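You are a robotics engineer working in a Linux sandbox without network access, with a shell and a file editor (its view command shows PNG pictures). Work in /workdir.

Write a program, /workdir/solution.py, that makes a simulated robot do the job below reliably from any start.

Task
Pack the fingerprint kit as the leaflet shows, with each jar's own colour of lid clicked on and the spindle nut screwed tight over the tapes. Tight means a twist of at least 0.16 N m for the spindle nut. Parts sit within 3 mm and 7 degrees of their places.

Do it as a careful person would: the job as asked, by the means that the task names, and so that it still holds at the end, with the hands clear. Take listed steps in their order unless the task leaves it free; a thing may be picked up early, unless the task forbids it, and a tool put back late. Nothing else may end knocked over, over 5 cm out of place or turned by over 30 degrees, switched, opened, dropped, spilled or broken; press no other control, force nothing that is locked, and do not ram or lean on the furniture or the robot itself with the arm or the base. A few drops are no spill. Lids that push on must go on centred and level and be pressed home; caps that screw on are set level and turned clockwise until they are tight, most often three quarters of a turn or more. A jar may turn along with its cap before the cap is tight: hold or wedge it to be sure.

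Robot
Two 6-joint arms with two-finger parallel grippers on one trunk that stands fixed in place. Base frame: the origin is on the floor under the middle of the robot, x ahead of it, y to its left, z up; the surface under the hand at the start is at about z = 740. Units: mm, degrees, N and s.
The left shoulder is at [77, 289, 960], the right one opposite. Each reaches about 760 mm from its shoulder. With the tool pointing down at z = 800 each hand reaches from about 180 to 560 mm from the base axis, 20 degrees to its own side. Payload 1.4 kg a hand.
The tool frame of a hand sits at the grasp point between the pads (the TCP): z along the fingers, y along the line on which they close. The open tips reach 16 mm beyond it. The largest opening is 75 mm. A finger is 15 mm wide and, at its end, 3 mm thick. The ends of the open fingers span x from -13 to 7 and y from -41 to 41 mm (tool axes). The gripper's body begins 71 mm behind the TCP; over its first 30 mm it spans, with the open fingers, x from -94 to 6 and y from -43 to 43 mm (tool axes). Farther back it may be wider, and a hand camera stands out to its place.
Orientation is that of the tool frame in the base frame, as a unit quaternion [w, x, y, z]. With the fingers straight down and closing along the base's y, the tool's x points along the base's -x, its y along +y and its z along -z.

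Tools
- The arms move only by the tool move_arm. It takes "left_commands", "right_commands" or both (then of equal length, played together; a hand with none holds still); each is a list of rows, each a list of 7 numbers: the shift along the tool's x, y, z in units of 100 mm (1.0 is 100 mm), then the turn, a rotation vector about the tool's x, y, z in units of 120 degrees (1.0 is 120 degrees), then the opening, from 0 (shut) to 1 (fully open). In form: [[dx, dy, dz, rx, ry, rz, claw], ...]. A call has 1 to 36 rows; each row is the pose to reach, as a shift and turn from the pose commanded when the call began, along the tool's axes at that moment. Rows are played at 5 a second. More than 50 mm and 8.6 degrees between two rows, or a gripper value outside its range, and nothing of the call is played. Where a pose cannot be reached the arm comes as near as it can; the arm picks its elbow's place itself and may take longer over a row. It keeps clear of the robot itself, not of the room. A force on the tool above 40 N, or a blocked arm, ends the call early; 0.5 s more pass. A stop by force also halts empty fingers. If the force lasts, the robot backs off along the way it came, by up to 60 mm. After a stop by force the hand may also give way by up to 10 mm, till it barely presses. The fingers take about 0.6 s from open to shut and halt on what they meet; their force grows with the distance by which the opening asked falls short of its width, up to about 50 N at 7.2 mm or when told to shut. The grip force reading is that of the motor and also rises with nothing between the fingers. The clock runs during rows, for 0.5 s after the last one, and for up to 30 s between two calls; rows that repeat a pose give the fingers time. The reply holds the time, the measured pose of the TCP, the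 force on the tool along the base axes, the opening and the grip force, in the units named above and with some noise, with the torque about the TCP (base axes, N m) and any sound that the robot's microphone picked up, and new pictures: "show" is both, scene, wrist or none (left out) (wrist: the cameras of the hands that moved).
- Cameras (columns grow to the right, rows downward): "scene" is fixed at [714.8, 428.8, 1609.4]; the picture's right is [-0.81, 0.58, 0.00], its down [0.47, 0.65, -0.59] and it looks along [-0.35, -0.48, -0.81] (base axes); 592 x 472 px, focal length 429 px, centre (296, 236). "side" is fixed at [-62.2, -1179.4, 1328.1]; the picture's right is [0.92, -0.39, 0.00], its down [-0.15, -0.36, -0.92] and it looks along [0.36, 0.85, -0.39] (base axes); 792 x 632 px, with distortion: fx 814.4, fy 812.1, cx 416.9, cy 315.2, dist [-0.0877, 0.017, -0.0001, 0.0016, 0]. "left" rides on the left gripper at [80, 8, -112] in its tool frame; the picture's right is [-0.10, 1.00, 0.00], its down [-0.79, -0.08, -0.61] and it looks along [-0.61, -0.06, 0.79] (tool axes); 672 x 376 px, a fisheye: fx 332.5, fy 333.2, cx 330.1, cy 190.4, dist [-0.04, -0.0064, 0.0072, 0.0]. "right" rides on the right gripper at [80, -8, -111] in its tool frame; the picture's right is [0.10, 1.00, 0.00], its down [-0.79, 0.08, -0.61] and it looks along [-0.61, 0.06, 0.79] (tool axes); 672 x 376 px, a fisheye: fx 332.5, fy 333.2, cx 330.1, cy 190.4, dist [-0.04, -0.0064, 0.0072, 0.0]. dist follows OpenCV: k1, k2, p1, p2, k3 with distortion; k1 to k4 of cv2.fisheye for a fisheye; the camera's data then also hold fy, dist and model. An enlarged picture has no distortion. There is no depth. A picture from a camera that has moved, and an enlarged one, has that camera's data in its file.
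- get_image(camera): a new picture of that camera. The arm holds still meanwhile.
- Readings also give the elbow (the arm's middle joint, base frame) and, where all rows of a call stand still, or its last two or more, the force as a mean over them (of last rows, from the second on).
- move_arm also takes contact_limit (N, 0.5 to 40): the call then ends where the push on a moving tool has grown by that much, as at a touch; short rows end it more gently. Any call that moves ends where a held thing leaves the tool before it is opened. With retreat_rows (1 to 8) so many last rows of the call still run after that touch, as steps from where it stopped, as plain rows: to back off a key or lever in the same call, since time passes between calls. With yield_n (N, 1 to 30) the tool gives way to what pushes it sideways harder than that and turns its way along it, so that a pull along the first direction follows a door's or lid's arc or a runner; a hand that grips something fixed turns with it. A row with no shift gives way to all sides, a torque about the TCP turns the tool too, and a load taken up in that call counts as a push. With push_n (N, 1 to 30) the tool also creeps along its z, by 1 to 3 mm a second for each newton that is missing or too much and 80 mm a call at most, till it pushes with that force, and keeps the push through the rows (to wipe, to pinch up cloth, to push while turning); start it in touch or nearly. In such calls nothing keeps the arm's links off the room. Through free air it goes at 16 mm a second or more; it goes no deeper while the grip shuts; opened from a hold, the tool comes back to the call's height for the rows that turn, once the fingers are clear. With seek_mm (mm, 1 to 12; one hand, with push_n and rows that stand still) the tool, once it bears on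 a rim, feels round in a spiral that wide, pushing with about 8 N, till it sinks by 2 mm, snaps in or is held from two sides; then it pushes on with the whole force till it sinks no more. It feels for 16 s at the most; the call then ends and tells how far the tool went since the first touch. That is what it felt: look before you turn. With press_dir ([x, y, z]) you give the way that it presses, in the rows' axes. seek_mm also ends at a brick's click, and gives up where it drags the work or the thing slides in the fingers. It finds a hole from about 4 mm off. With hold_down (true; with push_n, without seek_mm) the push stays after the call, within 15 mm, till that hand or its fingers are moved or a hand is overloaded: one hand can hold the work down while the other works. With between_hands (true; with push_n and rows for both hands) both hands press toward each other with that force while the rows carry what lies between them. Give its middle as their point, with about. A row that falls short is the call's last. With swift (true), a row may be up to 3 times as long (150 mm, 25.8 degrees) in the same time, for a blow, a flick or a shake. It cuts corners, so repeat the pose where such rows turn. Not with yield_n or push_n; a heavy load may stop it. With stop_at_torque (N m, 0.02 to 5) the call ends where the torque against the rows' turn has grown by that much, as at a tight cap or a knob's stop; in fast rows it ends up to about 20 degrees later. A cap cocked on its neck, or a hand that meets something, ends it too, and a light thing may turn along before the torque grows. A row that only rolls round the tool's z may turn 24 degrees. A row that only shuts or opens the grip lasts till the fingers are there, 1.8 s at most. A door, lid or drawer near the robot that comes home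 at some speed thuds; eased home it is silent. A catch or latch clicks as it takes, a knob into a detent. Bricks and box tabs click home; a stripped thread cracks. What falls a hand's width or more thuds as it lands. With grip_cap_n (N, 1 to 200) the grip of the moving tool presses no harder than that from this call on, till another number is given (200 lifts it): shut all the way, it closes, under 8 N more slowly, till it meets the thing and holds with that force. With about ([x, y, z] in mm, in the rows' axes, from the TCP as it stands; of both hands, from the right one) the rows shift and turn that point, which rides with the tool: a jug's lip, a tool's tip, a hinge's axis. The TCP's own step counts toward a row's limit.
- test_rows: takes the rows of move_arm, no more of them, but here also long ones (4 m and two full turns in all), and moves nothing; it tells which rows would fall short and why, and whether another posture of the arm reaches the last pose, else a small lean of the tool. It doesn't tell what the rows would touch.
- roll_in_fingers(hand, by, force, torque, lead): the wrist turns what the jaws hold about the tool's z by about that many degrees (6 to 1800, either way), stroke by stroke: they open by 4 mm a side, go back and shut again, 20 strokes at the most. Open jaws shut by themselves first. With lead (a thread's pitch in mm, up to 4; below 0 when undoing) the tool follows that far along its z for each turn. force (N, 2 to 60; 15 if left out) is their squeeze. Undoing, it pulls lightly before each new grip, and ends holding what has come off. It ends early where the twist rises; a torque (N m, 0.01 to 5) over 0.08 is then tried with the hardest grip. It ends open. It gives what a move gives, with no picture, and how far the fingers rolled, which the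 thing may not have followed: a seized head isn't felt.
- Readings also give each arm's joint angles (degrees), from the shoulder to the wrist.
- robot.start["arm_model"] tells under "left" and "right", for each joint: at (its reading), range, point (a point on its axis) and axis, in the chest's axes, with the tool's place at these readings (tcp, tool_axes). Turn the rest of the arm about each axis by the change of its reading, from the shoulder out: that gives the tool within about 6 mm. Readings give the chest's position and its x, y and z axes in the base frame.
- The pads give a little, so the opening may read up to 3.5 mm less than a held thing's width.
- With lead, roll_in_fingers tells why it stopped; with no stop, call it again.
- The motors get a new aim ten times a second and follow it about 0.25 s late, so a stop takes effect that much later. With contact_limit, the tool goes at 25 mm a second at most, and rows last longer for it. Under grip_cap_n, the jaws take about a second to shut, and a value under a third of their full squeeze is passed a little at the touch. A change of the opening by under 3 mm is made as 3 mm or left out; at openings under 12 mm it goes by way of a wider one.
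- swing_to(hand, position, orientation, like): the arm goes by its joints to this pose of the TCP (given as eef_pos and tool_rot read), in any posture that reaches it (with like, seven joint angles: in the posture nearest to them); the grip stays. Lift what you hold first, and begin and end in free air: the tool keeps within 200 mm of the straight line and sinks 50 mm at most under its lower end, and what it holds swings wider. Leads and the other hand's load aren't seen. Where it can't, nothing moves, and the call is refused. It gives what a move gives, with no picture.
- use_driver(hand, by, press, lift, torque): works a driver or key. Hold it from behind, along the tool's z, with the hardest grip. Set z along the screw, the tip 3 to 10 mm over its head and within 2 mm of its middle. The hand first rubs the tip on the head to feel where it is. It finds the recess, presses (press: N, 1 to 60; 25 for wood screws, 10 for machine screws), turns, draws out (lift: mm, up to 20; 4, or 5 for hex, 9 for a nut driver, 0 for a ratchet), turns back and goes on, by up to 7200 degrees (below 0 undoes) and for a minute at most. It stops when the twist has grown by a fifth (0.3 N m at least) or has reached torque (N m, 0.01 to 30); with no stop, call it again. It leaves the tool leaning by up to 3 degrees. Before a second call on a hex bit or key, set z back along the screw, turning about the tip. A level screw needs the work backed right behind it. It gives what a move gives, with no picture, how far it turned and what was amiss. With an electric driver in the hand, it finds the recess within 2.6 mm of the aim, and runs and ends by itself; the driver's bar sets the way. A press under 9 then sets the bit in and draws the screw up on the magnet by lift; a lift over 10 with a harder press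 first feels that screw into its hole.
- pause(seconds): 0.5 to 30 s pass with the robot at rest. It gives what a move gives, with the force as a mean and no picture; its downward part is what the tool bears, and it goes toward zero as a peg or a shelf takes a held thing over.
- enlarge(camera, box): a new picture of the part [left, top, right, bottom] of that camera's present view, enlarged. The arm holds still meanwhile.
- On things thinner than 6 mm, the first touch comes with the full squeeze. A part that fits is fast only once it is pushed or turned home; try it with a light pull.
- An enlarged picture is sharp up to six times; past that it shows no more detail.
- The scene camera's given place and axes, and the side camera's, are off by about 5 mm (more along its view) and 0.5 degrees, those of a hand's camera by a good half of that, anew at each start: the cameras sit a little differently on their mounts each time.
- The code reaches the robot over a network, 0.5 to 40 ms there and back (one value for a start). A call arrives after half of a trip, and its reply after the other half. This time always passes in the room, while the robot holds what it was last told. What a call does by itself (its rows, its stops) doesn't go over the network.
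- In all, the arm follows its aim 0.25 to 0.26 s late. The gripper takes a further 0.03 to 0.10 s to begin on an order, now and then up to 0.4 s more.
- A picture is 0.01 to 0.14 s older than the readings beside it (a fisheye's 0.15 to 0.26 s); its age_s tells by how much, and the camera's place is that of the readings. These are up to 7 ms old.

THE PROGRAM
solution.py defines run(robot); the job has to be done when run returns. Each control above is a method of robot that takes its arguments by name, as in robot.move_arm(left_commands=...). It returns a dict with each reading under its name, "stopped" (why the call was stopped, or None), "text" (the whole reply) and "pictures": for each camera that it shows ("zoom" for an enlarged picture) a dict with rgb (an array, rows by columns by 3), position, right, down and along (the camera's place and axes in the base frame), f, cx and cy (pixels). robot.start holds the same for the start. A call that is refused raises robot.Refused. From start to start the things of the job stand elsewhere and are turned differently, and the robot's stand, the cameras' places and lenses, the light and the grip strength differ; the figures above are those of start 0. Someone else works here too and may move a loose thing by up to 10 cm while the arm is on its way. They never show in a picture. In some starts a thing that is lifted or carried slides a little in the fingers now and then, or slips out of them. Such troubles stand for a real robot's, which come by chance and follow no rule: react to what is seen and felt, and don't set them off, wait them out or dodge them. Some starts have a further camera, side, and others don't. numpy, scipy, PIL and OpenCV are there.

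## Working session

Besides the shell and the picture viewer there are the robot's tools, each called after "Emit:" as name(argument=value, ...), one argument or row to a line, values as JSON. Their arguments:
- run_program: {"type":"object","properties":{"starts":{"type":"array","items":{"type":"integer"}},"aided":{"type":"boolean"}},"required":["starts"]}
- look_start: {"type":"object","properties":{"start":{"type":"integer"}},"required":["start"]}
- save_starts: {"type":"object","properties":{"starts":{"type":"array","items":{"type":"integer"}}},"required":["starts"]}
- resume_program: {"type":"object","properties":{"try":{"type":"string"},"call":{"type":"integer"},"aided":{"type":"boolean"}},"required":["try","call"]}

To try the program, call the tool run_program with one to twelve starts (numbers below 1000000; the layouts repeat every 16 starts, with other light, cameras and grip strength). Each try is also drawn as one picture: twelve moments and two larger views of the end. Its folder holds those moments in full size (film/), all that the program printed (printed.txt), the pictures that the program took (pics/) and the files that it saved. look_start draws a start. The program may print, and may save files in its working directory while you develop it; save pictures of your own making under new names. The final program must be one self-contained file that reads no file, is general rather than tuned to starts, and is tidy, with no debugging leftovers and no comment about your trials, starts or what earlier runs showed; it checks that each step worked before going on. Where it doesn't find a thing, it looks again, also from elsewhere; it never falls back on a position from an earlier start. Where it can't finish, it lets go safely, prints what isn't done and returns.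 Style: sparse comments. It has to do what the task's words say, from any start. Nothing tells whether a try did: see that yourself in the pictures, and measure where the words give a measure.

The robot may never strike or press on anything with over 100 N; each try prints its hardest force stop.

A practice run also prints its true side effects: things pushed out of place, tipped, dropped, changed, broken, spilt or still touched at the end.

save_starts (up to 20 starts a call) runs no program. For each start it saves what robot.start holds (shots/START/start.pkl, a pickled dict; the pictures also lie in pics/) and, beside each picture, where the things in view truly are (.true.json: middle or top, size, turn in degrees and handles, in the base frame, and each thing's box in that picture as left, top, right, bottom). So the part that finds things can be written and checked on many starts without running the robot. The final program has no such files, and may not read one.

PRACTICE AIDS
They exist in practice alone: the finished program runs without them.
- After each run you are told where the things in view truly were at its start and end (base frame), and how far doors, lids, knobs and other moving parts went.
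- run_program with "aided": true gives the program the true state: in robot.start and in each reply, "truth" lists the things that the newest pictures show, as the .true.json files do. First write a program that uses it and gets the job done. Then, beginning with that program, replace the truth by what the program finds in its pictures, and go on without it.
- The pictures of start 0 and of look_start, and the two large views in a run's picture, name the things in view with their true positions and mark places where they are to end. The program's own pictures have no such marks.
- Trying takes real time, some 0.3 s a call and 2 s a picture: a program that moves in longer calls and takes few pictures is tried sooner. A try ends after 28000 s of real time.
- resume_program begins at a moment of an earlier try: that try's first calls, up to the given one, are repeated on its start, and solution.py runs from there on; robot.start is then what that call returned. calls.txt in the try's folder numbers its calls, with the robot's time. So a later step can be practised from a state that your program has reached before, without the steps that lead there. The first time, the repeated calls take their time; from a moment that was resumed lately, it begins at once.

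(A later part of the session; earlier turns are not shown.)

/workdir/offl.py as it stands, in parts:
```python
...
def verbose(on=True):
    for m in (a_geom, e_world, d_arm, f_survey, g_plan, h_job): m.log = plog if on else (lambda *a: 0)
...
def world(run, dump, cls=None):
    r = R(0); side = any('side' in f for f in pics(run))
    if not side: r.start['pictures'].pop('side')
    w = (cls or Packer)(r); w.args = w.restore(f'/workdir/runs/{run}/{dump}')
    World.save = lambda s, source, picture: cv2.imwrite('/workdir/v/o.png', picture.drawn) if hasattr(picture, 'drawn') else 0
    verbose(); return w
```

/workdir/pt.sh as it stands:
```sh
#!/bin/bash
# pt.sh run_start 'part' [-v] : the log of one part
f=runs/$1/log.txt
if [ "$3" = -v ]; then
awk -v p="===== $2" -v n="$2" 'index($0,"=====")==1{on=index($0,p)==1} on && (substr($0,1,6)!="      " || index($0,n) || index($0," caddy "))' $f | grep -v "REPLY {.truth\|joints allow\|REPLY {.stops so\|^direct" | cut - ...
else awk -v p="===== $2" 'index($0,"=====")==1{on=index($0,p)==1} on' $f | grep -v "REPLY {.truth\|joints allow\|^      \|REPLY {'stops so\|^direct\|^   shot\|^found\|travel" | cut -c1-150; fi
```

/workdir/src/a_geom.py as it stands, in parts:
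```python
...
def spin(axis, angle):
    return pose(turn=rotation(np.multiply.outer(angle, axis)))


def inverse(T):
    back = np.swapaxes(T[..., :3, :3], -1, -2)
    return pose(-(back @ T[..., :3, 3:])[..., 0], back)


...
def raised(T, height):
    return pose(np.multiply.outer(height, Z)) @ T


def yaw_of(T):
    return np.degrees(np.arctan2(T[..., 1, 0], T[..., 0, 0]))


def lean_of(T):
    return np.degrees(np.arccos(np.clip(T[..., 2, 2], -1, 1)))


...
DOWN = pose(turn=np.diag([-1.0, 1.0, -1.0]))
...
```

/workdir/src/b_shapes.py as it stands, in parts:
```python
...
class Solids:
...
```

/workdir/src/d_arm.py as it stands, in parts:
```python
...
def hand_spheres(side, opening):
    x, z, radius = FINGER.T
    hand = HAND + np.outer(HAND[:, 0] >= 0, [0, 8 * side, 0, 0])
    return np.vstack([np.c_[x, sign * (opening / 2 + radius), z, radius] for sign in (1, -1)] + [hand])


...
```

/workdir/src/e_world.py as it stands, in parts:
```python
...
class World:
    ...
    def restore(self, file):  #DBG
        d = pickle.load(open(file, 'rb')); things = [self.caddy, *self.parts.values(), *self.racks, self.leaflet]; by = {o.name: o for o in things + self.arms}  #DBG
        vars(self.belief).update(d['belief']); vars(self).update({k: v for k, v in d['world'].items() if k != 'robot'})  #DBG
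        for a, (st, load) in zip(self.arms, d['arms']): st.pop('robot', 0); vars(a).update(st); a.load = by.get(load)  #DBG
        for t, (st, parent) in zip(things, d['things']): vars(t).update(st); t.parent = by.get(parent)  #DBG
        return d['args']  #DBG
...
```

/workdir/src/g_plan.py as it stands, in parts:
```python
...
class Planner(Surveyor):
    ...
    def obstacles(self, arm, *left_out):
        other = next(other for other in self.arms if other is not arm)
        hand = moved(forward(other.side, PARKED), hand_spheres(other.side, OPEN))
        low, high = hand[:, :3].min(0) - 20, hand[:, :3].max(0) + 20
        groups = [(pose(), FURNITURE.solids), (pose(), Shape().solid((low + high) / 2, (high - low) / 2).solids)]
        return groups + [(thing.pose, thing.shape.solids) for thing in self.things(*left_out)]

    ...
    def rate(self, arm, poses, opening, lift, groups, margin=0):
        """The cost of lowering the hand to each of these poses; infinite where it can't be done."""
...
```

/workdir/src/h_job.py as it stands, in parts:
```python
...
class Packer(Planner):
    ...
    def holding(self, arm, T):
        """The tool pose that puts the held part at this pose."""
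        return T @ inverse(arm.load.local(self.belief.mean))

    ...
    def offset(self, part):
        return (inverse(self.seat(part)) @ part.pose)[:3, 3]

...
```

```bash
cd /workdir && cat offl.py; ls runs/055_start189 | grep "^h0[67]"; cat src/e_world.py
```

```text
import sys; sys.path.insert(0,'/workdir/src')
from h_job import *
import a_geom, e_world, d_arm, f_survey, g_plan, h_job, json, glob
from PIL import Image
def plog(*a): print(*['%.2f' % v if isinstance(v, (float, np.floating)) else v for v in a])
def verbose(on=True):
    for m in (a_geom, e_world, d_arm, f_survey, g_plan, h_job): m.log = plog if on else (lambda *a: 0)
class R:
    class Refused(Exception): pass
    def __init__(s, n): s.start = pickle.load(open(f'/workdir/shots/{n}/start.pkl', 'rb'))
def load_pic(f):
    d = json.load(open(f[:-4] + '.json')); d['rgb'] = np.array(Image.open(f).convert('RGB')); return Picture(d)
def pics(run): return sorted(glob.glob(f'/workdir/runs/{run}/pics/*.png'))
def world(run, dump, cls=None):
    r = R(0); side = any('side' in f for f in pics(run))
    if not side: r.start['pictures'].pop('side')
    w = (cls or Packer)(r); w.args = w.restore(f'/workdir/runs/{run}/{dump}')
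    World.save = lambda s, source, picture: cv2.imwrite('/workdir/v/o.png', picture.drawn) if hasattr(picture, 'drawn') else 0
    verbose(); return w
h060.pkl
h063.pkl
h064.pkl
h067.pkl
h068.pkl
h071.pkl
h074.pkl
h079.pkl
from d_arm import *
#MAIN


# ---------------------------------------------------------------- the kit

Grip = namedtuple('Grip', 'width tips heading')  # height of the fingertips over the foot; heading None: any
Kind = namedtuple('Kind', 'shape patch foot entry squeeze grips')  # foot: its height at the start; entry: the way into its seat
DEPTH = 22
SEATED = [0.6, 0.6, 0.4, 0.7, 0.7, 1.0]
JARS = Kind(JAR, ((20.5, 20.5), 0, 44), 0, DEPTH, 35, [Grip(42, 25, None)])
LIDS = Kind(LID, ((22.4, 22.4), 0, 15), 0, 10, 50, [Grip(44.8, 2.5, None)])
CARDS = Kind(CARD, ((8, 28), 14, 66, False), 8, DEPTH, 18, [Grip(56, 44, 0), Grip(16, 42, 90)])
INKS = CARDS._replace(shape=INK)
TAPES = Kind(TAPE, ((27, 27), 0, 24), 0, 50, 25, [Grip(54, 5, None)])
NUTS = Kind(NUT, ((18, 18), 0, 18), 0, 12, 50, [Grip(36, 4, None), Grip(36, 9, None)])
TORCHES = Kind(TORCH, ((12.5, 12.5), 0, 84), 0, DEPTH, 35, [Grip(28.8, 64, None)])
LOUPES = Kind(LOUPE, ((19, 19), 0, 40), 0, DEPTH, 30, [Grip(35, 29, None)])
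BRUSHES = Kind(BRUSH, ((6, 6), 20, 82), 6, DEPTH, 22, [Grip(24, 112, None)])
WANDS = Kind(WAND, ((8, 8), 82, 102), 6, DEPTH, 35, [Grip(15.8, 80, None)])
KIT = [  # in the leaflet's order: name, kind, colour, place of the foot on the caddy, what it rests on
    ('black jar', JARS, BLACK, (-125, -40, -DEPTH), None),
    ('white jar', JARS, WHITE, (-60, -40, -DEPTH), None),
    ('red jar', JARS, RED, (5, -40, -DEPTH), None),
    ('black lid', LIDS, BLACK, (-125, -40, 36 - DEPTH), 'black jar'),
    ('white lid', LIDS, WHITE, (-60, -40, 36 - DEPTH), 'white jar'),
    ('red lid', LIDS, RED, (5, -40, 36 - DEPTH), 'red jar'),
    ('white cards', CARDS, WHITE, (66, -40, -DEPTH), None),
    ('black cards', CARDS, BLACK, (104, -40, -DEPTH), None),
    ('ink box', INKS, BLUE, (142, -40, -DEPTH), None),
    ('lower tape', TAPES, YELLOW, (125, 40, 0), None),
    ('upper tape', TAPES._replace(entry=26), YELLOW, (125, 40, 24), 'lower tape'),
    ('spindle nut', NUTS, BLACK, (125, 40, 50), 'upper tape'),
    ('torch', TORCHES, PURPLE, (-5, 42, -DEPTH), None),
    ('loupe', LOUPES, BRASS, (53, 42, -DEPTH), None),
    ('outer brush', BRUSHES, ORANGE, (-140, 42, -DEPTH), None),
    ('inner brush', BRUSHES, ORANGE, (-98, 42, -DEPTH), None),
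    ('wand', WANDS, BLACK, (-56, 42, -DEPTH), None)]


class Thing:
    def __init__(self, belief, name, shape, patch=None):
        self.belief, self.name, self.shape, self.patch = belief, name, shape, patch
        self.block = belief.add(np.ones(6))
        self.base = self.pivot = self.parent = None

    def put(self, T, sigma, parent=None):
        """The uncertainty is about the thing's foot in the parent's axes or, in a hand, about the pads in upright axes."""
        local = T if parent is None else inverse(parent.pose) @ T
        up = local[:3, 2]
        self.pivot = pose(PAD, np.c_[np.cross(Y, up), Y, up]) if isinstance(parent, Arm) else pose(local[:3, 3])
        self.base, self.parent = inverse(self.pivot) @ local, parent
        self.belief.fade(self.block, 0, sigma)

    def local(self, x):
        return self.pivot @ from_twist(x[..., self.block]) @ self.base

    def locate(self, x):
        return self.local(x) if self.parent is None else self.parent.locate(x) @ self.local(x)

    @property
    def pose(self):
        return self.locate(self.belief.mean)

    @property
    def known(self):
        return self.base is not None


class Part(Thing):
    def __init__(self, belief, name, kind, colour, seat, support):
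        super().__init__(belief, name, kind.shape, Patch(colour, *kind.patch))
        self.kind, self.seat, self.support = kind, pose(seat), support
        self.is_round, self.is_slim, self.done = kind.grips[0].heading is None, kind in (BRUSHES, WANDS), False
        self.middle = kind.shape.solids[:, [2, 5]].sum(1).max() / 2 * Z
        self.origin, self.last, self.denied = None, None, []

    def lose(self):
        self.last, self.base = self.pose[:3, 3], None

    def deny(self, reason):
        self.lose()
        self.denied.append(self.last)
        raise Failure(reason)

    def stand(self, T, spread):
        lean = 1.0 if self.kind.foot else 0.05
        self.put(T, [spread, spread, 0.1 + lean / 3, lean, lean, 0.01 if self.is_round else spread])


class FixedCamera:
    def __init__(self, belief, name, picture):
        self.name, self.picture = name, picture
        self.block = belief.add([7, 7, 7, 0.5, 0.5, 0.5])

    def camera(self, x, picture):
        place = picture.nominal[:3, 3]
        return pose(place) @ from_twist(x[..., self.block]) @ pose(-place) @ picture.nominal


class World:
    """What is known of the things on the table, kept up to date from the cameras."""

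    def __init__(self, robot):
        self.robot, self.belief = robot, Belief()
        self.arms = [Arm(robot, self.belief, name) for name in SIDES]
        pictures = robot.start['pictures']
        self.cameras = [FixedCamera(self.belief, name, Picture(pictures[name])) for name in ('scene', 'side') if name in pictures]
        self.caddy = Thing(self.belief, 'caddy', CADDY, Patch(GREEN, (170, 80), TABLE - DECK, 0, False))
        self.leaflet = Thing(self.belief, 'leaflet', LEAFLET, Patch(GREEN, (1, 73), 11, 80, False))
        self.racks = [Thing(self.belief, 'brush rack', BRUSH_RACK), Thing(self.belief, 'card rack', CARD_RACK)]
        self.parts = {row[0]: Part(self.belief, *row) for row in KIT}

    def things(self, *left_out):
        things = [self.caddy, *self.parts.values(), *self.racks, self.leaflet]
        return [thing for thing in things if thing.known and thing not in left_out]

    def seat(self, part):
        return self.caddy.pose @ part.seat

    def robot_solids(self, source):
        return [(pose(2 * (X + Z)), FURNITURE.solids[1:])] + [group for arm in self.arms for group in arm.solids(whole=arm is not source)]

    def view(self, source, picture):
        return View(picture, source.camera(self.belief.mean, picture), Solids(self.robot_solids(source)))

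    def fit(self, source, picture, thing, blinds):
        relative = lambda x: inverse(source.camera(x, picture)) @ thing.locate(x)
        to_camera = inverse(source.camera(self.belief.mean, picture))
        # The line where a part enters the caddy looks like its foot, so the deck hides a little more than it does.
        groups = blinds + [(raised(other.pose, 2.5 * (other is self.caddy)), other.shape.cores) for other in self.things(thing)]
        fit = Fit(picture, thing.shape, *self.belief.predict(relative), Solids([(to_camera @ T, rows) for T, rows in groups]))
        fit.source = source
        share, count = (0.55, 60) if thing is self.caddy else (0.36 if isinstance(source, Arm) else 0.6, 20)
        agrees = fit.share > share + 0.03 * fit.surprise and fit.surprise < 9
        fit.good, fit.amiss = agrees and fit.count >= count, not agrees and fit.size >= count
        fit.plain = fit.good and fit.share > 0.5
        log('     ', source.name, thing.name, 'ok' if fit.good else 'NO', 'share', fit.share, 'n', fit.count, 'of', fit.size, 'sur', fit.surprise, to_twist(inverse(fit.guess) @ fit.pose)) if fit.count and not getattr(self, 'quiet', 0) else 0  #DBG
        return fit, relative

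    def weigh(self, shots, thing, doubts=()):
        """Fits a thing to pictures and learns from them. A doubt is a way in which it may have shifted, with a cost."""
        belief, options = self.belief, []
        before, blinds = (belief.mean, belief.cov), [self.robot_solids(source) for source, _ in shots]
        for block, cost, shift, sigma in [(thing.block, 0, 0, np.zeros(6)), *doubts]:
            if options and cost + max(option[0] for option in options) >= 24 * sum(fit.size >= 12 for fit in options[0][1]):
                continue
            belief.mean, belief.cov = (value.copy() for value in before)
            belief.mean[block] += shift
            belief.loosen(block, sigma)
            fits = []
            self.quiet = bool(options)  #DBG
            for shot, solids in zip(shots, blinds):
                fit, relative = self.fit(*shot, thing, solids)
                fit.shifted = bool(options)
                fits.append(fit)
                if fit.good:
                    belief.update(relative, fit.pose, fit.information, fit.pull)
            if not options or any(fit.good for fit in fits):
                merit = sum(map(Fit.merit, fits, options[0][1] if options else fits))
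                options.append((merit - cost, fits, (belief.mean, belief.cov)))
        self.quiet = False  #DBG
        _, fits, (belief.mean, belief.cov) = max(options, key=lambda option: option[0])
        if fits[0].shifted: log('    DOUBT', thing.name, '+'.join(f.source.name for f in fits), 'share', np.array([f.share for f in options[0][1]]), np.array([f.share for f in fits]), 'merit', options[0][0], _, to_twist(inverse(options[0][1][0].guess) @ fits[0].pose))  #DBG
        for fit in fits: self.draw(fit.picture, fit)  #DBG
        return fits

    def observe(self, source, picture, things):
        for thing in things:
            self.weigh([(source, picture)], thing)
        if not getattr(self, 'hush', 0): self.save(source, picture)  #DBG

    def draw(self, picture, fit):  #DBG
        if not hasattr(picture, 'drawn'): picture.drawn = cv2.resize((255 * (picture.rgb[:, :, ::-1] / 255) ** 0.7).astype(np.uint8), None, fx=1.5, fy=1.5, interpolation=cv2.INTER_CUBIC)  #DBG
        if fit.count:  #DBG
            for (u, v), hit in zip(picture.project(apply(fit.pose, fit.rows[:, 0])) * 1.5 + 0.25, fit.hits): cv2.circle(picture.drawn, (int(u * 4), int(v * 4)), 3, ((0, 255, 0) if fit.good else (255, 255, 0)) if hit else (0, 0, 255), -1, cv2.LINE_AA, 2)  #DBG
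    def dump(self, *args, name=None):  #DBG
        file = name or 'd%03d.pkl' % self.shots  #DBG
        robots = [self.robot] + [a.robot for a in self.arms]; self.robot = self.arms[0].robot = self.arms[1].robot = None  #DBG
        def state(o): return {k: v for k, v in vars(o).items() if isinstance(v, (np.ndarray, float, bool, int, type(None)))}  #DBG
        things = [self.caddy, *self.parts.values(), *self.racks, self.leaflet]  #DBG
        name = lambda o: o and o.name  #DBG
        pickle.dump(dict(args=args, belief=state(self.belief), world=state(self), arms=[(state(a), name(a.load)) for a in self.arms], things=[(state(t), name(t.parent)) for t in things]), open(file, 'wb'))  #DBG
        self.robot, self.arms[0].robot, self.arms[1].robot = robots  #DBG
    def restore(self, file):  #DBG
        d = pickle.load(open(file, 'rb')); things = [self.caddy, *self.parts.values(), *self.racks, self.leaflet]; by = {o.name: o for o in things + self.arms}  #DBG
        vars(self.belief).update(d['belief']); vars(self).update({k: v for k, v in d['world'].items() if k != 'robot'})  #DBG
        for a, (st, load) in zip(self.arms, d['arms']): st.pop('robot', 0); vars(a).update(st); a.load = by.get(load)  #DBG
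        for t, (st, parent) in zip(things, d['things']): vars(t).update(st); t.parent = by.get(parent)  #DBG
        return d['args']  #DBG
    def save(self, source, picture):  #DBG
        self.shots = getattr(self, 'shots', 0) + 1  #DBG
        log('   shot', self.shots, 't', max(float(a.clock) for a in self.arms))  #DBG
        if hasattr(picture, 'drawn'): cv2.imwrite('s%03d.jpg' % self.shots, picture.drawn, [cv2.IMWRITE_JPEG_QUALITY, 85])  #DBG

    def snap(self, source):
        reply = self.robot.get_image(camera=source.name); self.truth = np.array(reply.get('truth') or [], object); return Picture(reply['pictures'][source.name])  #DBG
        return Picture(self.robot.get_image(camera=source.name)['pictures'][source.name])

    def zoom(self, source, point, size):
        """An enlarged picture, so many mm wide, around a point; None if the camera doesn't show it."""
        place = source.camera(self.belief.mean, source.picture)
        local = apply(inverse(place), point[None])
        centre = source.picture.project(local)[0]
        if local[0, 2] < 20 or not source.picture.holds(centre):
            return None
        half = np.minimum(max(size * source.picture.focal[0] / norm(local), source.picture.size[0] / 6), source.picture.size) / 2
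        centre = np.clip(centre, half, source.picture.size - half)
        box = [int(value) for value in (*(centre - half), *(centre + half))]
        return Picture(self.robot.enlarge(camera=source.name, box=box)['pictures']['zoom'])

    def examine(self, part, doubts, arm=None, thorough=False):
        """Measures a part with a hand's camera and, unless that plainly shows it unmoved, with the fixed ones too.

        Returns the fits of the part and those of the caddy."""
        doubts, shots, decks = [(part.block, *doubt) for doubt in doubts], [], []
        neighbours = [thing for thing in self.things(part, self.caddy, self.leaflet) if norm((thing.pose - part.pose)[:2, 3]) < 130]
        for source in [arm] * bool(arm) + self.cameras:
            picture = self.snap(arm) if source is arm else self.zoom(source, locus(part.pose, 25 * Z), 220)
            if picture:
                shots.append((source, picture))
                decks += self.weigh(shots[-1:], self.caddy, [(arm.wander, 4, 0, 5 * WANDER)] if source is arm else ())
                self.hush = True  #DBG
                self.observe(source, picture, neighbours)
                self.hush = False  #DBG
            if source is arm and part.parent is arm: self.dump(source.name, part.name, picture.nominal, name='h%03d.pkl' % (self.shots + 1))  #DBG
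            if source is arm and not thorough:
                before = self.belief.mean, self.belief.cov
                fits = self.weigh(shots, part, doubts)
                if fits[0].plain and not fits[0].shifted:
                    self.save(*shots[0])  #DBG
                    return fits, decks
                self.belief.mean, self.belief.cov = before
        fits = self.weigh(shots, part, doubts); [self.save(*shot) for shot in shots]; return fits, decks  #DBG
        return self.weigh(shots, part, doubts), decks

    def confirm(self, part, doubts, arm=None):
        """Measures a part anew; false if edges and colour speak against its being there."""
        fits = [fit for fit in self.examine(part, doubts, arm)[0] if fit.size >= 20]
        if not fits or any(fit.plain for fit in fits):
            return True
        colour = part.patch.match([self.view(fit.source, fit.picture) for fit in fits], part.pose[None])[0]
        log('  colour', colour, 'share', [round(float(fit.share), 2) for fit in fits], [fit.size for fit in fits])  #DBG
        return max(fit.share + 0.1 * fit.good for fit in fits) + max(colour, 0) / 2 > 0.55

    def check_mount(self, arm, picture):
        relative = lambda x: inverse(arm.camera(x, picture)) @ arm.locate(x)
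        fit = Fit(picture, finger_shape(arm.width), *self.belief.predict(relative), Solids([]))
        if fit.share > 0.6: pickle.dump(dict(arm=arm.name, q=arm.q, play=arm.play, thing='fingers', pose=fit.pose, info=fit.information, pull=fit.pull, nominal=picture.nominal, t=float(arm.clock)), open('fits.pkl', 'ab'))  #DBG
        if fit.share > 0.6:
            self.belief.update(relative, fit.pose, 0.3 * fit.information, 0.3 * fit.pull)
```

```bash
cd /workdir && cat > t58.py <<'E'
from offl import *
for h in ('h060','h064','h068','h071'):
    w=world('055_start189',h+'.pkl')
    arm=w.carrier; part=arm.load
    seat=w.seat(part); turn=spin(Z,yaw_of(inverse(seat)@part.pose))
    poses=w.holding(arm, raised(seat@turn,np.array([0,2,4,8,12.])))
    gaps,far=w.gaps(arm,poses,hand_spheres(arm.side,arm.width+12),Solids(w.obstacles(arm,part)))
    print(h,'pitch',lean_of(poses[0]@DOWN),'gaps',gaps.min(1).round(1),gaps.argmin(1),'rate',w.rate(arm,poses,arm.width+12,35,w.obstacles(arm,part)).round(1), 'cam gap',gaps[:,len(hand_spheres(1,1))-8:len(hand_spheres(1,1))].min(1).round(1))
E
python3 t58.py
```

```text
h060 pitch 51.25668499279585 gaps [6.2 7.2 8.5 8.6 9.7] [0 0 0 0 0] rate [6.8 6.8 6.7 6.7 6.7] cam gap [55.2 57.2 59.2 63.2 67.2]
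h064 pitch 51.242116374534156 gaps [ 6.6  7.5  8.8  8.9 10.1] [0 0 0 0 0] rate [6.8 6.7 6.7 6.7 6.7] cam gap [55.3 57.3 59.3 63.3 67.3]
h068 pitch 59.673260931306864 gaps [6.4 7.3 8.6 8.8 9.9] [0 0 0 0 0] rate [7.8 7.8 7.8 7.8 7.8] cam gap [32.2 34.2 36.2 40.2 44.2]
h071 pitch 72.01283716135869 gaps [-1.3  0.7  2.7  6.7 10. ] [83 83 83 83  0] rate [28.6 25.  21.7 16.  11.7] cam gap [-1.3  0.7  2.7  6.7 10.7]
```

```bash
cd /workdir && cat > t59.py <<'E'
from offl import *
import os
out=[]
for run in sorted(glob.glob('runs/05[1235]_start*')):
    run=run[5:]
    hs=sorted(glob.glob(f'runs/{run}/h[0-9]*.pkl'))
    w=world(run,os.path.basename(hs[0])); verbose(False)
    for h in hs:
        w.restore(h)
        arm=w.carrier
        if not arm: continue
        part=arm.load; seat=w.seat(part)
        if norm(w.offset(part)[:2])>8 : continue
        T=w.holding(arm, seat@spin(Z,yaw_of(inverse(seat)@part.pose)))
        gaps,far=w.gaps(arm,T[None],hand_spheres(arm.side,arm.width),Solids(w.obstacles(arm,part)))
        r=w.rate(arm,T[None],arm.width+12,25,w.obstacles(arm,part))[0]
        out.append((gaps[far>70].min(),run,os.path.basename(h),part.name,round(lean_of(T@DOWN),1),int(np.where(far>70,gaps,99).argmin()),round(r,1)))
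out.sort()
print(len(out))
for o in out[:25]: print(o)
print([o for o in out if not np.isfinite(o[-1])])
E
timeout 550 python3 t59.py
```

```text
1462
(np.float64(-1.2508955695039958), '055_start189', 'h071.pkl', 'black lid', np.float64(72.0), 83, np.float64(28.6))
(np.float64(-0.9226067400479678), '055_start189', 'h074.pkl', 'black lid', np.float64(71.9), 83, np.float64(28.0))
(np.float64(3.306739142143), '052_start163', 'h170.pkl', 'loupe', np.float64(5.2), 19, np.float64(3.0))
(np.float64(3.3938720370204987), '055_start179', 'h139.pkl', 'loupe', np.float64(0.4), 44, np.float64(3.1))
(np.float64(3.462684521247583), '052_start163', 'h169.pkl', 'loupe', np.float64(5.3), 19, np.float64(3.0))
(np.float64(3.7820899237623156), '055_start179', 'h138.pkl', 'loupe', np.float64(0.7), 44, np.float64(3.1))
(np.float64(4.538058276759976), '052_start162', 'h181.pkl', 'loupe', np.float64(5.1), 19, np.float64(3.0))
(np.float64(4.749357581746837), '055_start186', 'h153.pkl', 'loupe', np.float64(5.0), 19, np.float64(3.6))
(np.float64(4.8153142798308615), '052_start161', 'h257.pkl', 'loupe', np.float64(5.0), 19, np.float64(2.6))
(np.float64(5.186514547456541), '052_start161', 'h258.pkl', 'loupe', np.float64(5.0), 19, np.float64(2.6))
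(np.float64(5.210820078573146), '051_start154', 'h129.pkl', 'loupe', np.float64(4.9), 44, np.float64(2.6))
(np.float64(5.2597643676567305), '053_start172', 'h134.pkl', 'loupe', np.float64(10.1), 19, np.float64(3.4))
(np.float64(5.275569523328466), '051_start156', 'h230.pkl', 'loupe', np.float64(10.1), 19, np.float64(4.9))
(np.float64(5.310160445598708), '051_start156', 'h231.pkl', 'loupe', np.float64(10.0), 19, np.float64(4.4))
(np.float64(5.382097461266422), '052_start165', 'h125.pkl', 'black cards', np.float64(58.2), 69, np.float64(14.6))
(np.float64(5.4047410363504), '053_start170', 'h177.pkl', 'loupe', np.float64(5.1), 19, np.float64(2.6))
(np.float64(5.423607177027781), '055_start177', 'h176.pkl', 'loupe', np.float64(5.0), 19, np.float64(2.4))
(np.float64(5.522140586302848), '053_start172', 'h135.pkl', 'loupe', np.float64(10.2), 19, np.float64(3.4))
(np.float64(5.5323609497640085), '052_start162', 'h184.pkl', 'loupe', np.float64(5.8), 44, np.float64(2.9))
(np.float64(5.539318686640341), '055_start177', 'h177.pkl', 'loupe', np.float64(4.9), 19, np.float64(2.4))
(np.float64(5.592229246170293), '055_start178', 'h150.pkl', 'loupe', np.float64(5.0), 44, np.float64(3.1))
(np.float64(5.598374553484009), '055_start178', 'h151.pkl', 'loupe', np.float64(5.0), 44, np.float64(3.1))
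(np.float64(5.616658537596969), '055_start186', 'h152.pkl', 'loupe', np.float64(5.1), 19, np.float64(3.5))
(np.float64(5.63592836527236), '052_start165', 'h128.pkl', 'black cards', np.float64(58.7), 68, np.float64(13.9))
(np.float64(5.689127164230346), '052_start162', 'h185.pkl', 'loupe', np.float64(5.9), 44, np.float64(2.9))
[(np.float64(14.653975500834132), '055_start186', 'h079.pkl', 'red lid', np.float64(19.5), 24, np.float64(inf)), (np.float64(15.076786984506857), '055_start181', 'h040.pkl', 'black jar', np.float64(52.2), 86, np.float64(inf)), (np.float64(17.104908831851837), '055_start181', 'h043.pkl', 'black jar', np.float64(50.2), 86, np.float64(inf)), (np.float64(30.437143727778903), '055_start185', 'h043.pkl', 'black jar', np.float64(31.2), 83, np.float64(inf)), (np.float64(31.038348098082395), '055_start185', 'h042.pkl', 'black jar', np.float64(31.4), 83, np.float64(inf)), (np.float64(36.18316113620224), '055_start178', 'h054.pkl', 'red jar', np.float64(4.9), 19, np.float64(inf)), (np.float64(36.200853191026425), '055_start178', 'h055.pkl', 'red jar', np.float64(5.0), 19, np.float64(inf)), (np.float64(38.0), '051_start158', 'h038.pkl', 'black jar', np.float64(19.7), 87, np.float64(inf)), (np.float64(38.0), '051_start158', 'h039.pkl', 'black jar', np.float64(19.8), 87, np.float64(inf))]
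```

```bash
cd /workdir && ./pt.sh 055_start189 'spindle nut' | grep -v "REPLY\|lower" | cut -c1-150 | head -120
```

```text
===== spindle nut 145.30
plan spindle nut 58.98 left Grip(width=36, tips=9, heading=None) pitch 43.75 heading -12.00 site None q [18.55 79.22 33.75 24.42 94.64  4.29]
    DOUBT spindle nut left share [0.9] [0.9] merit 12.84 20.15 [ 0.6   3.38 -0.39  0.01  0.06  0.01]
    DOUBT spindle nut left share [0.8] [0.83] merit -2.16 16.84 [-0.03 -2.62 -0.11  0.    0.01 -0.  ]
  off [-0.95  0.25 -0.65  0.21 -0.21 -0.13]
  gripped 34.30
  in hand [-1.35  0.45 -0.95  0.2   0.26  0.05] 34.30
  bring -37.80 [36.42 53.97 63.86 19.05 89.   -1.43]
  align [ 1.08 -0.91 40.58] 0.20 +- [0.51 0.23 0.22 0.16 0.16 0.71] force [-9.1  7.3 -1.7] cams 1
  watched [ 0.92 -1.03 40.72] 0.17
  align [-2.33  1.78 25.49] 0.15 +- [0.43 0.14 0.17 0.13 0.15 0.71] force [-1.3  0.   3.2] cams 1
  watched [-2.35  1.74 25.53] 0.15
  crept 7 13.75 [ 0.18 -0.41  5.37] force 6.10
  first stroke 35
  seated spindle nut [0.06 0.09 5.82] 0.16 caddy [529.84  60.83 774.07]
strokes 29.37 right pitch 46.25 heading 83.85 120.00
  gripped 34.70
  stroke [-0.12 -0.05  5.94] head -35.72 T [-0.1   0.17  0.14] w 34.70 
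    DOUBT caddy right share [0.93] [0.92] merit 17.15 19.36 [ 0.46 -1.46 -1.46 -0.02 -0.13  0.33]
  gripped 34.70
  stroke [-0.12 -0.01  5.68] head -34.98 T [-0.09  0.13  0.11] w 35.00 
    DOUBT caddy right share [0.86] [0.89] merit -3.18 15.53 [ 1.48 -3.24 -2.46 -0.16 -0.46  0.37]
  gripped 34.70
  stroke [-0.12  0.02  5.34] head -35.54 T [-0.14  0.09  0.1 ] w 34.70 
  gripped 34.70
  stroke [-0.12  0.02  5.03] head -35.16 T [-0.13  0.13  0.11] w 34.30 
    DOUBT caddy right share [0.91] [0.94] merit 3.32 20.13 [ 1.55 -3.29 -1.97 -0.21 -0.4   0.34]
  gripped 34.70
  stroke [-0.13  0.02  4.76] head -35.78 T [-0.08  0.08  0.1 ] w 34.30 
    DOUBT caddy right share [0.87] [0.87] merit 9.01 15.75 [ 1.02 -2.45 -1.48 -0.23 -0.18  0.34]
  gripped 34.70
  stroke [-0.14  0.02  4.48] head -35.37 T [-0.1   0.19  0.11] w 34.70 
    DOUBT caddy right share [0.9] [0.89] merit 4.77 16.86 [ 1.6  -2.96 -1.96 -0.24 -0.33  0.34]
  gripped 34.70
  stroke [-0.15  0.03  4.17] head -35.16 T [-0.05  0.11  0.12] w 34.70 
    DOUBT caddy right share [0.9] [0.91] merit 5.52 18.32 [ 1.38 -2.91 -2.07 -0.25 -0.32  0.36]
  gripped 34.70
  stroke [-0.15  0.02  3.85] head -35.24 T [-0.07  0.13  0.1 ] w 34.70 
    DOUBT caddy right share [0.83] [0.84] merit 6.69 17.23 [ 1.24 -2.72 -1.43 -0.14 -0.18  0.35]
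  gripped 34.70
  stroke [-0.15  0.03  3.61] head -35.24 T [-0.07  0.11  0.12] w 34.70 
    DOUBT caddy right share [0.82] [0.89] merit 6.88 17.33 [ 0.66 -2.93 -1.68 -0.11 -0.33  0.29]
  gripped 34.30
  stroke [-0.16  0.03  3.19] head -35.31 T [-0.08  0.08  0.11] w 34.30 
    DOUBT caddy right share [0.91] [0.92] merit 12.17 18.89 [ 0.9  -2.38 -0.96 -0.2  -0.13  0.29]
  gripped 34.30
  stroke [-0.16  0.04  2.91] head -35.41 T [-0.13  0.11  0.08] w 34.30 
    DOUBT caddy right share [0.9] [0.9] merit 11.46 18.65 [ 1.12 -2.72 -1.54 -0.33 -0.23  0.25]
  gripped 34.30
  stroke [-0.17  0.03  2.64] head -35.19 T [-0.06  0.15  0.07] w 34.70 
    DOUBT caddy right share [0.85] [0.85] merit 11.19 15.59 [ 1.46 -1.79 -1.42 -0.22 -0.15  0.2 ]
  gripped 34.70
  stroke [-0.17  0.04  2.32] head -35.49 T [-0.08  0.12  0.07] w 34.70 
    DOUBT caddy right share [0.95] [0.83] merit 0.03 15.53 [ 2.01 -3.63 -2.39 -0.36 -0.39  0.33]
  gripped 34.70
  stroke [-0.17  0.04  1.99] head -35.35 T [-0.12  0.12  0.07] w 35.00 
  gripped 34.70
  stroke [-0.17  0.04  1.7 ] head -35.69 T [-0.04  0.11  0.11] w 34.70 
  gripped 34.30
  stroke [-0.17  0.04  1.34] head -35.35 T [-0.11  0.08  0.1 ] w 34.30 
    DOUBT caddy right share [0.98] [0.98] merit 13.07 23.01 [ 1.25 -2.56 -1.94 -0.16 -0.36  0.28]
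  gripped 34.30
  stroke [-0.18  0.04  1.09] head -34.95 T [-0.18  0.28  0.11] w 34.30 
    DOUBT caddy right share [0.98] [1.] merit 14.74 25.16 [ 1.17 -2.77 -1.47 -0.31 -0.26  0.22]
  gripped 34.00
  stroke [-0.18  0.04  0.78] head -35.51 T [0.12 0.1  0.09] w 33.70 
  gripped 34.30
  stroke [-0.17  0.03  0.4 ] head 40.37 T [ 0.03 -0.03 -0.05] w 34.30 
    DOUBT spindle nut right share [0.39] [0.81] merit -7.99 14.53 [-0.7   0.5   2.97  0.28 -0.01  0.  ]
    DOUBT spindle nut right+scene+side share [0.43 0.   0.88] [0.81 0.   0.9 ] merit 17.07 30.72 [-0.75  0.53  2.96  0.28 -0.01  0.  ]
  gripped 34.30
  stroke [-2.63  0.19  2.98] head 70.82 T [ 0.01  0.14 -0.4 ] w 34.30 
    DOUBT spindle nut right share [0.58] [0.82] merit 0.33 15.26 [ 1.2  -1.69 -0.13 -0.14 -0.18 -0.  ]
  gripped 34.70
  stroke [-2.5   0.15  2.84] head 68.45 T [ 0.06  0.04 -0.2 ] w 34.30 
  gripped 34.70
  stroke [-2.46  0.13  3.08] head 68.09 T [ 0.02 -0.06 -0.22] w 34.30 
FAILURE spindle nut it does not screw down tight 
gone []
strokes 34.06 right pitch 38.75 heading 71.84 108.00
    DOUBT caddy right share [0.9] [0.92] merit 17.29 19.14 [ 0.16  2.31  0.39  0.01  0.16 -0.36]
    DOUBT spindle nut right share [0.27] [0.76] merit -9.46 11.41 [ 4.27 -4.11 -0.09 -0.04  0.01 -0.  ]
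    DOUBT caddy right share [0.96] [0.98] merit 16.99 24.32 [-0.47 -2.04  0.24 -0.08  0.03  0.33]
    DOUBT spindle nut right share [0.28] [0.67] merit -8.47 6.82 [ 4.8  -4.77 -0.16 -0.05  0.05 -0.01]
  gripped 34.30
  stroke [-2.46  0.1   2.79] head 66.03 T [-0.04 -0.02 -0.22] w 34.30 
  gripped 34.30
  stroke [-2.47  0.09  3.43] head 63.76 T [ 0.06  0.03 -0.24] w 34.70 
    DOUBT spindle nut right share [0.4] [0.87] merit -7.54 18.06 [ 1.81  0.9   1.21 -0.07 -0.1  -0.  ]
  gripped 34.30
  stroke [-2.49  0.09  3.01] head 64.05 T [ 0.03  0.07 -0.26] w 34.70 
    DOUBT spindle nut right share [0.84] [0.87] merit 14.75 18.65 [ 0.66 -1.46  1.06 -0.35  0.1  -0.  ]
  gripped 34.30
  stroke [-2.58  0.08  3.34] head 62.69 T [ 0.07  0.12 -0.24] w 34.70 
FAILURE spindle nut it does not screw down tight 
gone []
strokes 36.74 left pitch 56.25 heading 11.85 96.00
    DOUBT spindle nut left share [0.07] [0.46] merit -16.59 -3.69 [-2.51 -9.44 -0.02 -0.03  0.03  0.  ]
    DOUBT caddy left share [0.82] [0.84] merit 11.75 14.62 [ 1.23 -0.83 -0.82 -0.21 -0.13 -0.2 ]
    DOUBT spindle nut left share [0.22] [0.54] merit -9.31 -2.91 [ -4.73 -16.66   0.02   0.01   0.01  -0.01]
  gripped 34.30
  stroke [-2.64  0.06  3.19] head 2.12 T [ 0.05  0.01 -0.14] w 34.70 
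    DOUBT spindle nut left share [0.22] [0.85] merit -8.39 17.29 [ 2.3  -1.12 -2.99 -0.98 -0.45 -0.  ]
    DOUBT spindle nut left+scene+side share [0.24 0.   0.78] [0.88 0.   0.7 ] merit 10.09 29.10 [ 2.3  -1.13 -3.   -1.   -0.45 -0.  ]
  gripped 34.30
  stroke [-0.01 -0.21  0.1 ] head 12.59 T [-0.27 -0.19 -0.34] w 34.00 
```

```bash
cd /workdir && ./pt.sh 055_start189 'inner brush' | grep -v "REPLY" | cut -c1-150 | head -60; cat src/f_survey.py
```

```text
===== inner brush 238.81
plan inner brush 13.46 left Grip(width=24, tips=112, heading=None) pitch -30.00 heading 113.45 site None q [-13.68  48.05  71.72  55.94  60.29 101.06]
    lower [-0.46  0.54 -0.45] dq [ 0.48  0.8   3.31 -4.45  0.    0.  ] err [ 0.06  0.35 -0.73  0.63 -0.03 -0.23]
    lower [-0.72  0.25 -0.37] dq [ 0.1   2.17  3.4  -5.38  0.    0.  ] err [ 0.1   0.3  -0.69  0.6   0.01 -0.01]
  off [-0.6   0.6   0.06  0.23 -0.15 -0.22]
  gripped 22.80
  in hand [-1.87 -1.19  0.11 -0.42  0.6  -0.31] 22.80
  bring -133.43 [  28.7    57.71   52.65   62.56  120.03 -107.7 ]
FAILURE inner brush the way there is blocked 
  bring -133.43 [  28.7    57.72   52.69   62.39  120.01 -107.69]
FAILURE inner brush the way there is blocked 
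  bring 107.76 [-13.97  52.38  64.17  62.32  59.28  94.  ]
plan inner brush 14.06 left Grip(width=24, tips=112, heading=None) pitch 30.00 heading -0.94 site None q [ 0.8  35.97 83.72 31.68 89.8  -0.59]
    DOUBT inner brush left share [0.75] [0.8] merit 5.36 15.36 [-0.92 -1.63 -0.16  0.23  0.52 -0.  ]
    DOUBT inner brush left+scene+side share [0.74 0.27 0.33] [0.8  0.8  0.79] merit -21.03 54.06 [-0.94 -1.67 -0.16  0.23  0.52 -0.  ]
    lower [ 0.33 -0.61  1.62] dq [-0.15  0.01  4.54 -5.08  0.    0.  ] err [-0.08  0.07  0.37 -0.38  0.02  0.09]
    lower [-0.68 -0.45 -0.63] dq [-0.15  1.83  5.1  -6.8   0.    0.  ] err [-0.07  0.03 -0.12 -0.02  0.04  0.19]
  off [ 0.88 -0.45  0.2   0.1   0.11 -0.27]
  gripped 22.80
  in hand [-0.88  1.93  2.66  0.5   0.35 -0.13] 22.80
  bring -13.60 [15.84 47.27 63.57 41.05 90.84  1.67]
  align [ 1.45 -2.15 45.23] 0.31 +- [0.11 0.34 0.22 0.16 0.06 0.71] force [-10.7   4.3  -3.1] cams 1
  watched [ 1.41 -2.77 45.44] 0.48
    lower [ 0.24 -1.04  1.99] dq [-0.44 -0.4   3.05 -3.41  0.    0.  ] err [-0.09  0.39 -0.31  0.15  0.03  0.  ]
  align [ 1.62  0.51 36.75] 0.41 +- [0.08 0.32 0.12 0.16 0.05 0.71] force [ 9.1 -3.7  2. ] cams 1
    lower [-1.45  0.25 -2.31] dq [-0.17  0.67  1.66 -1.81  0.    0.  ] err [-0.02 -0.27  0.07 -0.19  0.01 -0.  ]
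    lower [-0.96  0.23 -1.58] dq [ 0.04  0.15  1.86 -2.68  0.    0.  ] err [ 0.09 -0.5   0.51 -0.48  0.1   0.02]
  crept 7 23.42 [-0.12 -0.61  4.01] force 2.10
  seated inner brush [0.13 0.28 0.12] 0.24 caddy [529.51  60.64 774.18]
===== inner brush 258.59
  seated inner brush [-0.51  0.46  0.3 ] 0.37 caddy [529.57  60.63 774.2 ]
from e_world import *
#MAIN


# ---------------------------------------------------------------- the survey

LOOKOUTS = [((250, 330, 965), 0, 0), ((290, 130, 965), -20, 0), ((330, 30, 940), -45, 30), ((370, 90, 935), -110, -15),
            ((430, 170, 945), 60, 0), ((480, 320, 945), 0, 8), ((420, 450, 945), -75, 0), ((280, 480, 965), 10, 0)]
WHOLE = (WORK_LOW, WORK_HIGH)


def around(point, radius):
    return np.maximum(point[:2] - radius, WORK_LOW), np.minimum(point[:2] + radius, WORK_HIGH)


class Surveyor(World):
    surveys = 0

    def park(self, arm):
        if abs(arm.q - PARKED).max() > 5:
            arm.sync()
            arm.follow([PARKED], hold=1)

    def tour(self, arm):
        arm.sync()
        for position, heading, pitch in LOOKOUTS:
            q = arm.solve(tool_pose(np.multiply(position, [1, arm.side, 1]), heading * arm.side + (0, 20, -20)[self.surveys % 3], pitch))
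            if np.isfinite(q).all():
                arm.follow([np.clip(q, JOINT_LOW, JOINT_HIGH)], hold=2, opening=OPEN)
                yield self.snap(arm)
        self.park(arm)

    def fixed_shots(self):
        shots = [(camera, self.snap(camera)) for camera in self.cameras]
        shots += [(camera, self.zoom(camera, np.array([450, 280 * side, 760]), 700)) for camera in self.cameras for side in (1, -1)]
        return [(camera, picture) for camera, picture in shots if picture]

    def find_caddy(self, shots):
        views = [self.view(*shot) for shot in shots]
        guesses = self.caddy.patch.search(views, pose(DECK * Z), range(0, 180, 12), *WHOLE, Solids([]))
        best, before = (0, None), self.caddy.pose if self.caddy.known else None
        for T in [T @ spin(Z, flip) for _, T in guesses for flip in (0, 180)]:
            for source, picture in shots:
                self.caddy.put(T, [14, 14, 0.2, 0.01, 0.01, 5])
                fit, relative = self.fit(source, picture, self.caddy, self.robot_solids(source))
                if fit.good and fit.count * fit.share ** 2 > best[0]:
                    best = fit.count * fit.share ** 2, T, fit, relative
        self.caddy.base = None
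        if best[0] > 120:
            _, T, fit, relative = best
            self.caddy.put(T, [100, 100, 0.2, 0.01, 0.01, 30])
            self.belief.update(relative, fit.pose, fit.information, fit.pull)
        elif before is not None:
            self.caddy.put(before, [3, 3, 0.2, 0.01, 0.01, 1])
        log('caddy', best[0], self.caddy.known and self.caddy.pose[:3, 3], before is not None and before[:3, 3])  #DBG
        return best[0] > 120

    def check_caddy(self, shots):
        fits = (self.weigh([shot], self.caddy, [(self.caddy.block, 4, 0, [6, 6, 0, 0, 0, 3])])[0] for shot in shots)
        return self.caddy.known and any(fit.good and fit.share > 0.75 for fit in fits) or self.find_caddy(shots)

    def survey(self):
        """Looks the table over with all cameras, which also calibrates them, and finds what isn't known yet."""
        for arm in self.arms:
            self.park(arm)
        shots = self.fixed_shots()
        found = self.check_caddy(shots)
        for arm in self.arms:
            found = found or any(self.check_caddy([(arm, picture)]) for picture in self.tour(arm))
            self.park(arm)
        if not found:
            raise Failure('the caddy is not to be seen')
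        views = []
        for source, picture in shots:
            self.observe(source, picture, [self.caddy])
            views.append(self.view(source, picture))
        for arm in self.arms:
            for picture in self.tour(arm):
                self.check_mount(arm, picture)
                self.observe(arm, picture, self.things(self.leaflet))
                views.append(self.view(arm, picture))
        self.surveys += 1
        self.find_all(views, shots)
        for source, picture in shots:
            self.observe(source, picture, self.things())

    def taken(self, *left_out):
        groups = [(thing.pose, thing.shape.solids) for thing in self.things(*left_out)]
        if self.leaflet.known:
            groups.append((self.leaflet.pose, Shape().solid((150, 101, 100), (165, 225, 200)).solids))
        return Solids(groups)

    def find_all(self, views, shots):
        if not self.leaflet.known:
            rest = pose((TABLE + 3) * Z) @ spin(Y, 30)
            _, T = self.leaflet.patch.search(views, rest, range(-30, 31, 10), (500, -400), (900, 250), self.taken())[0]
            log('leaflet', _, T[:3, 3], yaw_of(T))  #DBG
            self.leaflet.put(T, [6, 6, 1, 0.3, 1, 5])
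            for source, picture in shots:
                self.observe(source, picture, [self.leaflet])
            log('leaflet', self.leaflet.pose[:3, 3], yaw_of(self.leaflet.pose))  #DBG
        for view in views:
            view.cover(Solids([(self.leaflet.pose, LEAFLET.solids[:1] + [0, 0, 0, 3, 8, 5, 0])]))
        spots = grid(range(220, 700, 30), range(-450, 451, 30), [TABLE])
        names, weights = np.moveaxis([view.colours(spots[:, None] + 45 * circle(8)) for view in views], 1, 0)
        self.tabletop = spots[((weights * (names <= GLARE)).sum(0) > 0.5 * weights.sum(0)).all(1)]
        self.find_seated(views)
        loose = [part for part in self.parts.values() if not part.done]
        gone = [part for part in loose if not part.known or part.patch.match(views, part.pose[None])[0] < 0.15]
        log('gone', [part.name for part in gone])  #DBG
        for part in loose:
            doubles = not part.kind.foot and any(part.patch.colour == other.patch.colour for other in gone)
            if part.known and (part in gone or doubles):
                part.lose()
        self.find(views, {part: around(part.last, 140) for part in loose if not part.known and part.last is not None}, 0.3)
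        self.find(views, {part: WHOLE for part in loose if not part.known and part.kind not in (WANDS, CARDS)})
        for rack, kinds in zip(self.racks, ((BRUSHES, WANDS), (CARDS, INKS))):
            self.find_row(views, rack, [part for part in loose if part.kind in kinds], gone)

    def find_seated(self, views):
        """A part that was lost sight of at its seat may be in it after all. A lid can't be told from its jar by colour."""
        for part in self.parts.values():
            if not part.known and part.origin is not None and part.kind is not LIDS:
                seat = raised(self.seat(part), 11 * (part.kind is NUTS))
                if norm(part.last[:2] - seat[:2, 3]) < 15 and part.patch.match(views, seat[None])[0] > 0.22:
                    log('found seated', part.name)  #DBG
                    part.put(seat, SEATED, self.caddy)
                    part.done = True

    def find_row(self, views, rack, members, gone):
        """Seeks the faint members of a rack beside the plain ones; the row shows how the rack and its cards are turned."""
        feet = [part.pose[:3, 3] for part in members if part.known]
        self.find(views, {part: around(np.mean(feet, 0), 130) if feet else WHOLE for part in members if not part.known})
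        row = [part for part in members if part.known and part.origin is None]
        if len(row) == 3 and any(part in gone for part in row):
            feet = np.array([part.pose[:2, 3] for part in row])
            along = np.linalg.svd(feet - feet.mean(0))[2][0]
            rack.put(pose([*feet.mean(0), TABLE]) @ spin(Z, np.degrees(np.arctan2(*along[::-1]))), [3, 3, 0.1, 0.05, 0.05, 3])
        for part in row:
            if part in gone and rack.known:
                part.stand(pose(part.pose[:3, 3], rack.pose[:3, :3]), 3)

    def find(self, views, regions, least=0.22):
        """Seeks each part in its region. Things of one colour match each other's places too, so these are shared out jointly."""
        parts, matches = list(regions), []
        for i, part in enumerate(parts):
            yaws, taken = [0] if part.is_round else range(0, 180, 20), self.taken(*self.racks if part.kind.foot else ())
            for score, T in part.patch.search(views, pose((TABLE + part.kind.foot) * Z), yaws, *regions[part], taken):
                score -= 0.1 * sum(norm(T[:2, 3] - spot[:2]) < 15 for spot in part.denied)
                if score > least and all(norm(T[:2, 3] - other.pose[:2, 3]) > 30 for other in self.parts.values() if other.known):
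                    matches.append((score, i, T))
        spots, table, poses = [], np.zeros((len(parts), len(matches))), {}
        for score, i, T in sorted(matches, key=lambda match: -match[0]):
            j = next((j for j, spot in enumerate(spots) if norm(T[:2, 3] - spot) < 30), len(spots))
            spots += [T[:2, 3]] * (j == len(spots))
            table[i, j], poses[i, j] = max((table[i, j], poses.get((i, j))), (score ** 2, T), key=lambda entry: entry[0])
        for i, j in zip(*linear_sum_assignment(table, maximize=True)):
            if table[i, j]:
                parts[i].stand(poses[i, j], 3)
                log('found', parts[i].name, table[i, j] ** 0.5, poses[i, j][:2, 3], yaw_of(poses[i, j]), 'next', np.sort(np.delete(table[i], j))[-2:] ** 0.5)  #DBG
```

```bash
cd /workdir && grep -c "" /dev/null; for f in runs/0[345]*_start*/log.txt; do n=$(grep -c "left the tool\|leaves the tool\|slipped\|thud" $f); [ $n -gt 0 ] && echo $f $n; done; echo; grep -h "FAILURE" runs/05[1235]_start*/log.txt | sed 's/FAILURE //' | awk '{$1="";print}' | cut -c1-70 | sort | uniq -c | sort -rn
```

```text
0
runs/030_start0/log.txt 1
runs/043_start142/log.txt 1
runs/049_start144/log.txt 2
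runs/049_start151/log.txt 5
runs/050_start120/log.txt 1
runs/050_start121/log.txt 2
runs/050_start139/log.txt 2
runs/050_start142/log.txt 2
runs/050_start144/log.txt 1
runs/050_start151/log.txt 1
runs/051_start156/log.txt 1
runs/052_start161/log.txt 2
runs/052_start162/log.txt 2

     26  tape its place is out of reach
     15  tape the way there is blocked
      7  tape it is not to be seen
      6  jar it is not where it was seen
      5  tape the arm was stopped on its way
      4  tape the arm was stopped on its way down
      3  tape it is not where it was seen
      2  nut row 1 steps farther than a row can; nothing moved
      2  nut it does not screw down tight
      2  lid it is not where it was seen
      2  jar it does not go in
      2  it is not where it was seen
      2  cards its place is out of reach
      2  brush the way there is blocked
      2  brush it does not sit right
      1  tape no grip reaches it
      1  tape it has slipped out of the fingers
      1  tape it did not stay where it was put
      1  tape it did not stay in its place
      1  nut it does not go in
      1  it has slipped out of the fingers
      1  cards the hand does not get to its place
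      1  box it is not where it was seen
      1  box it does not sit right
```

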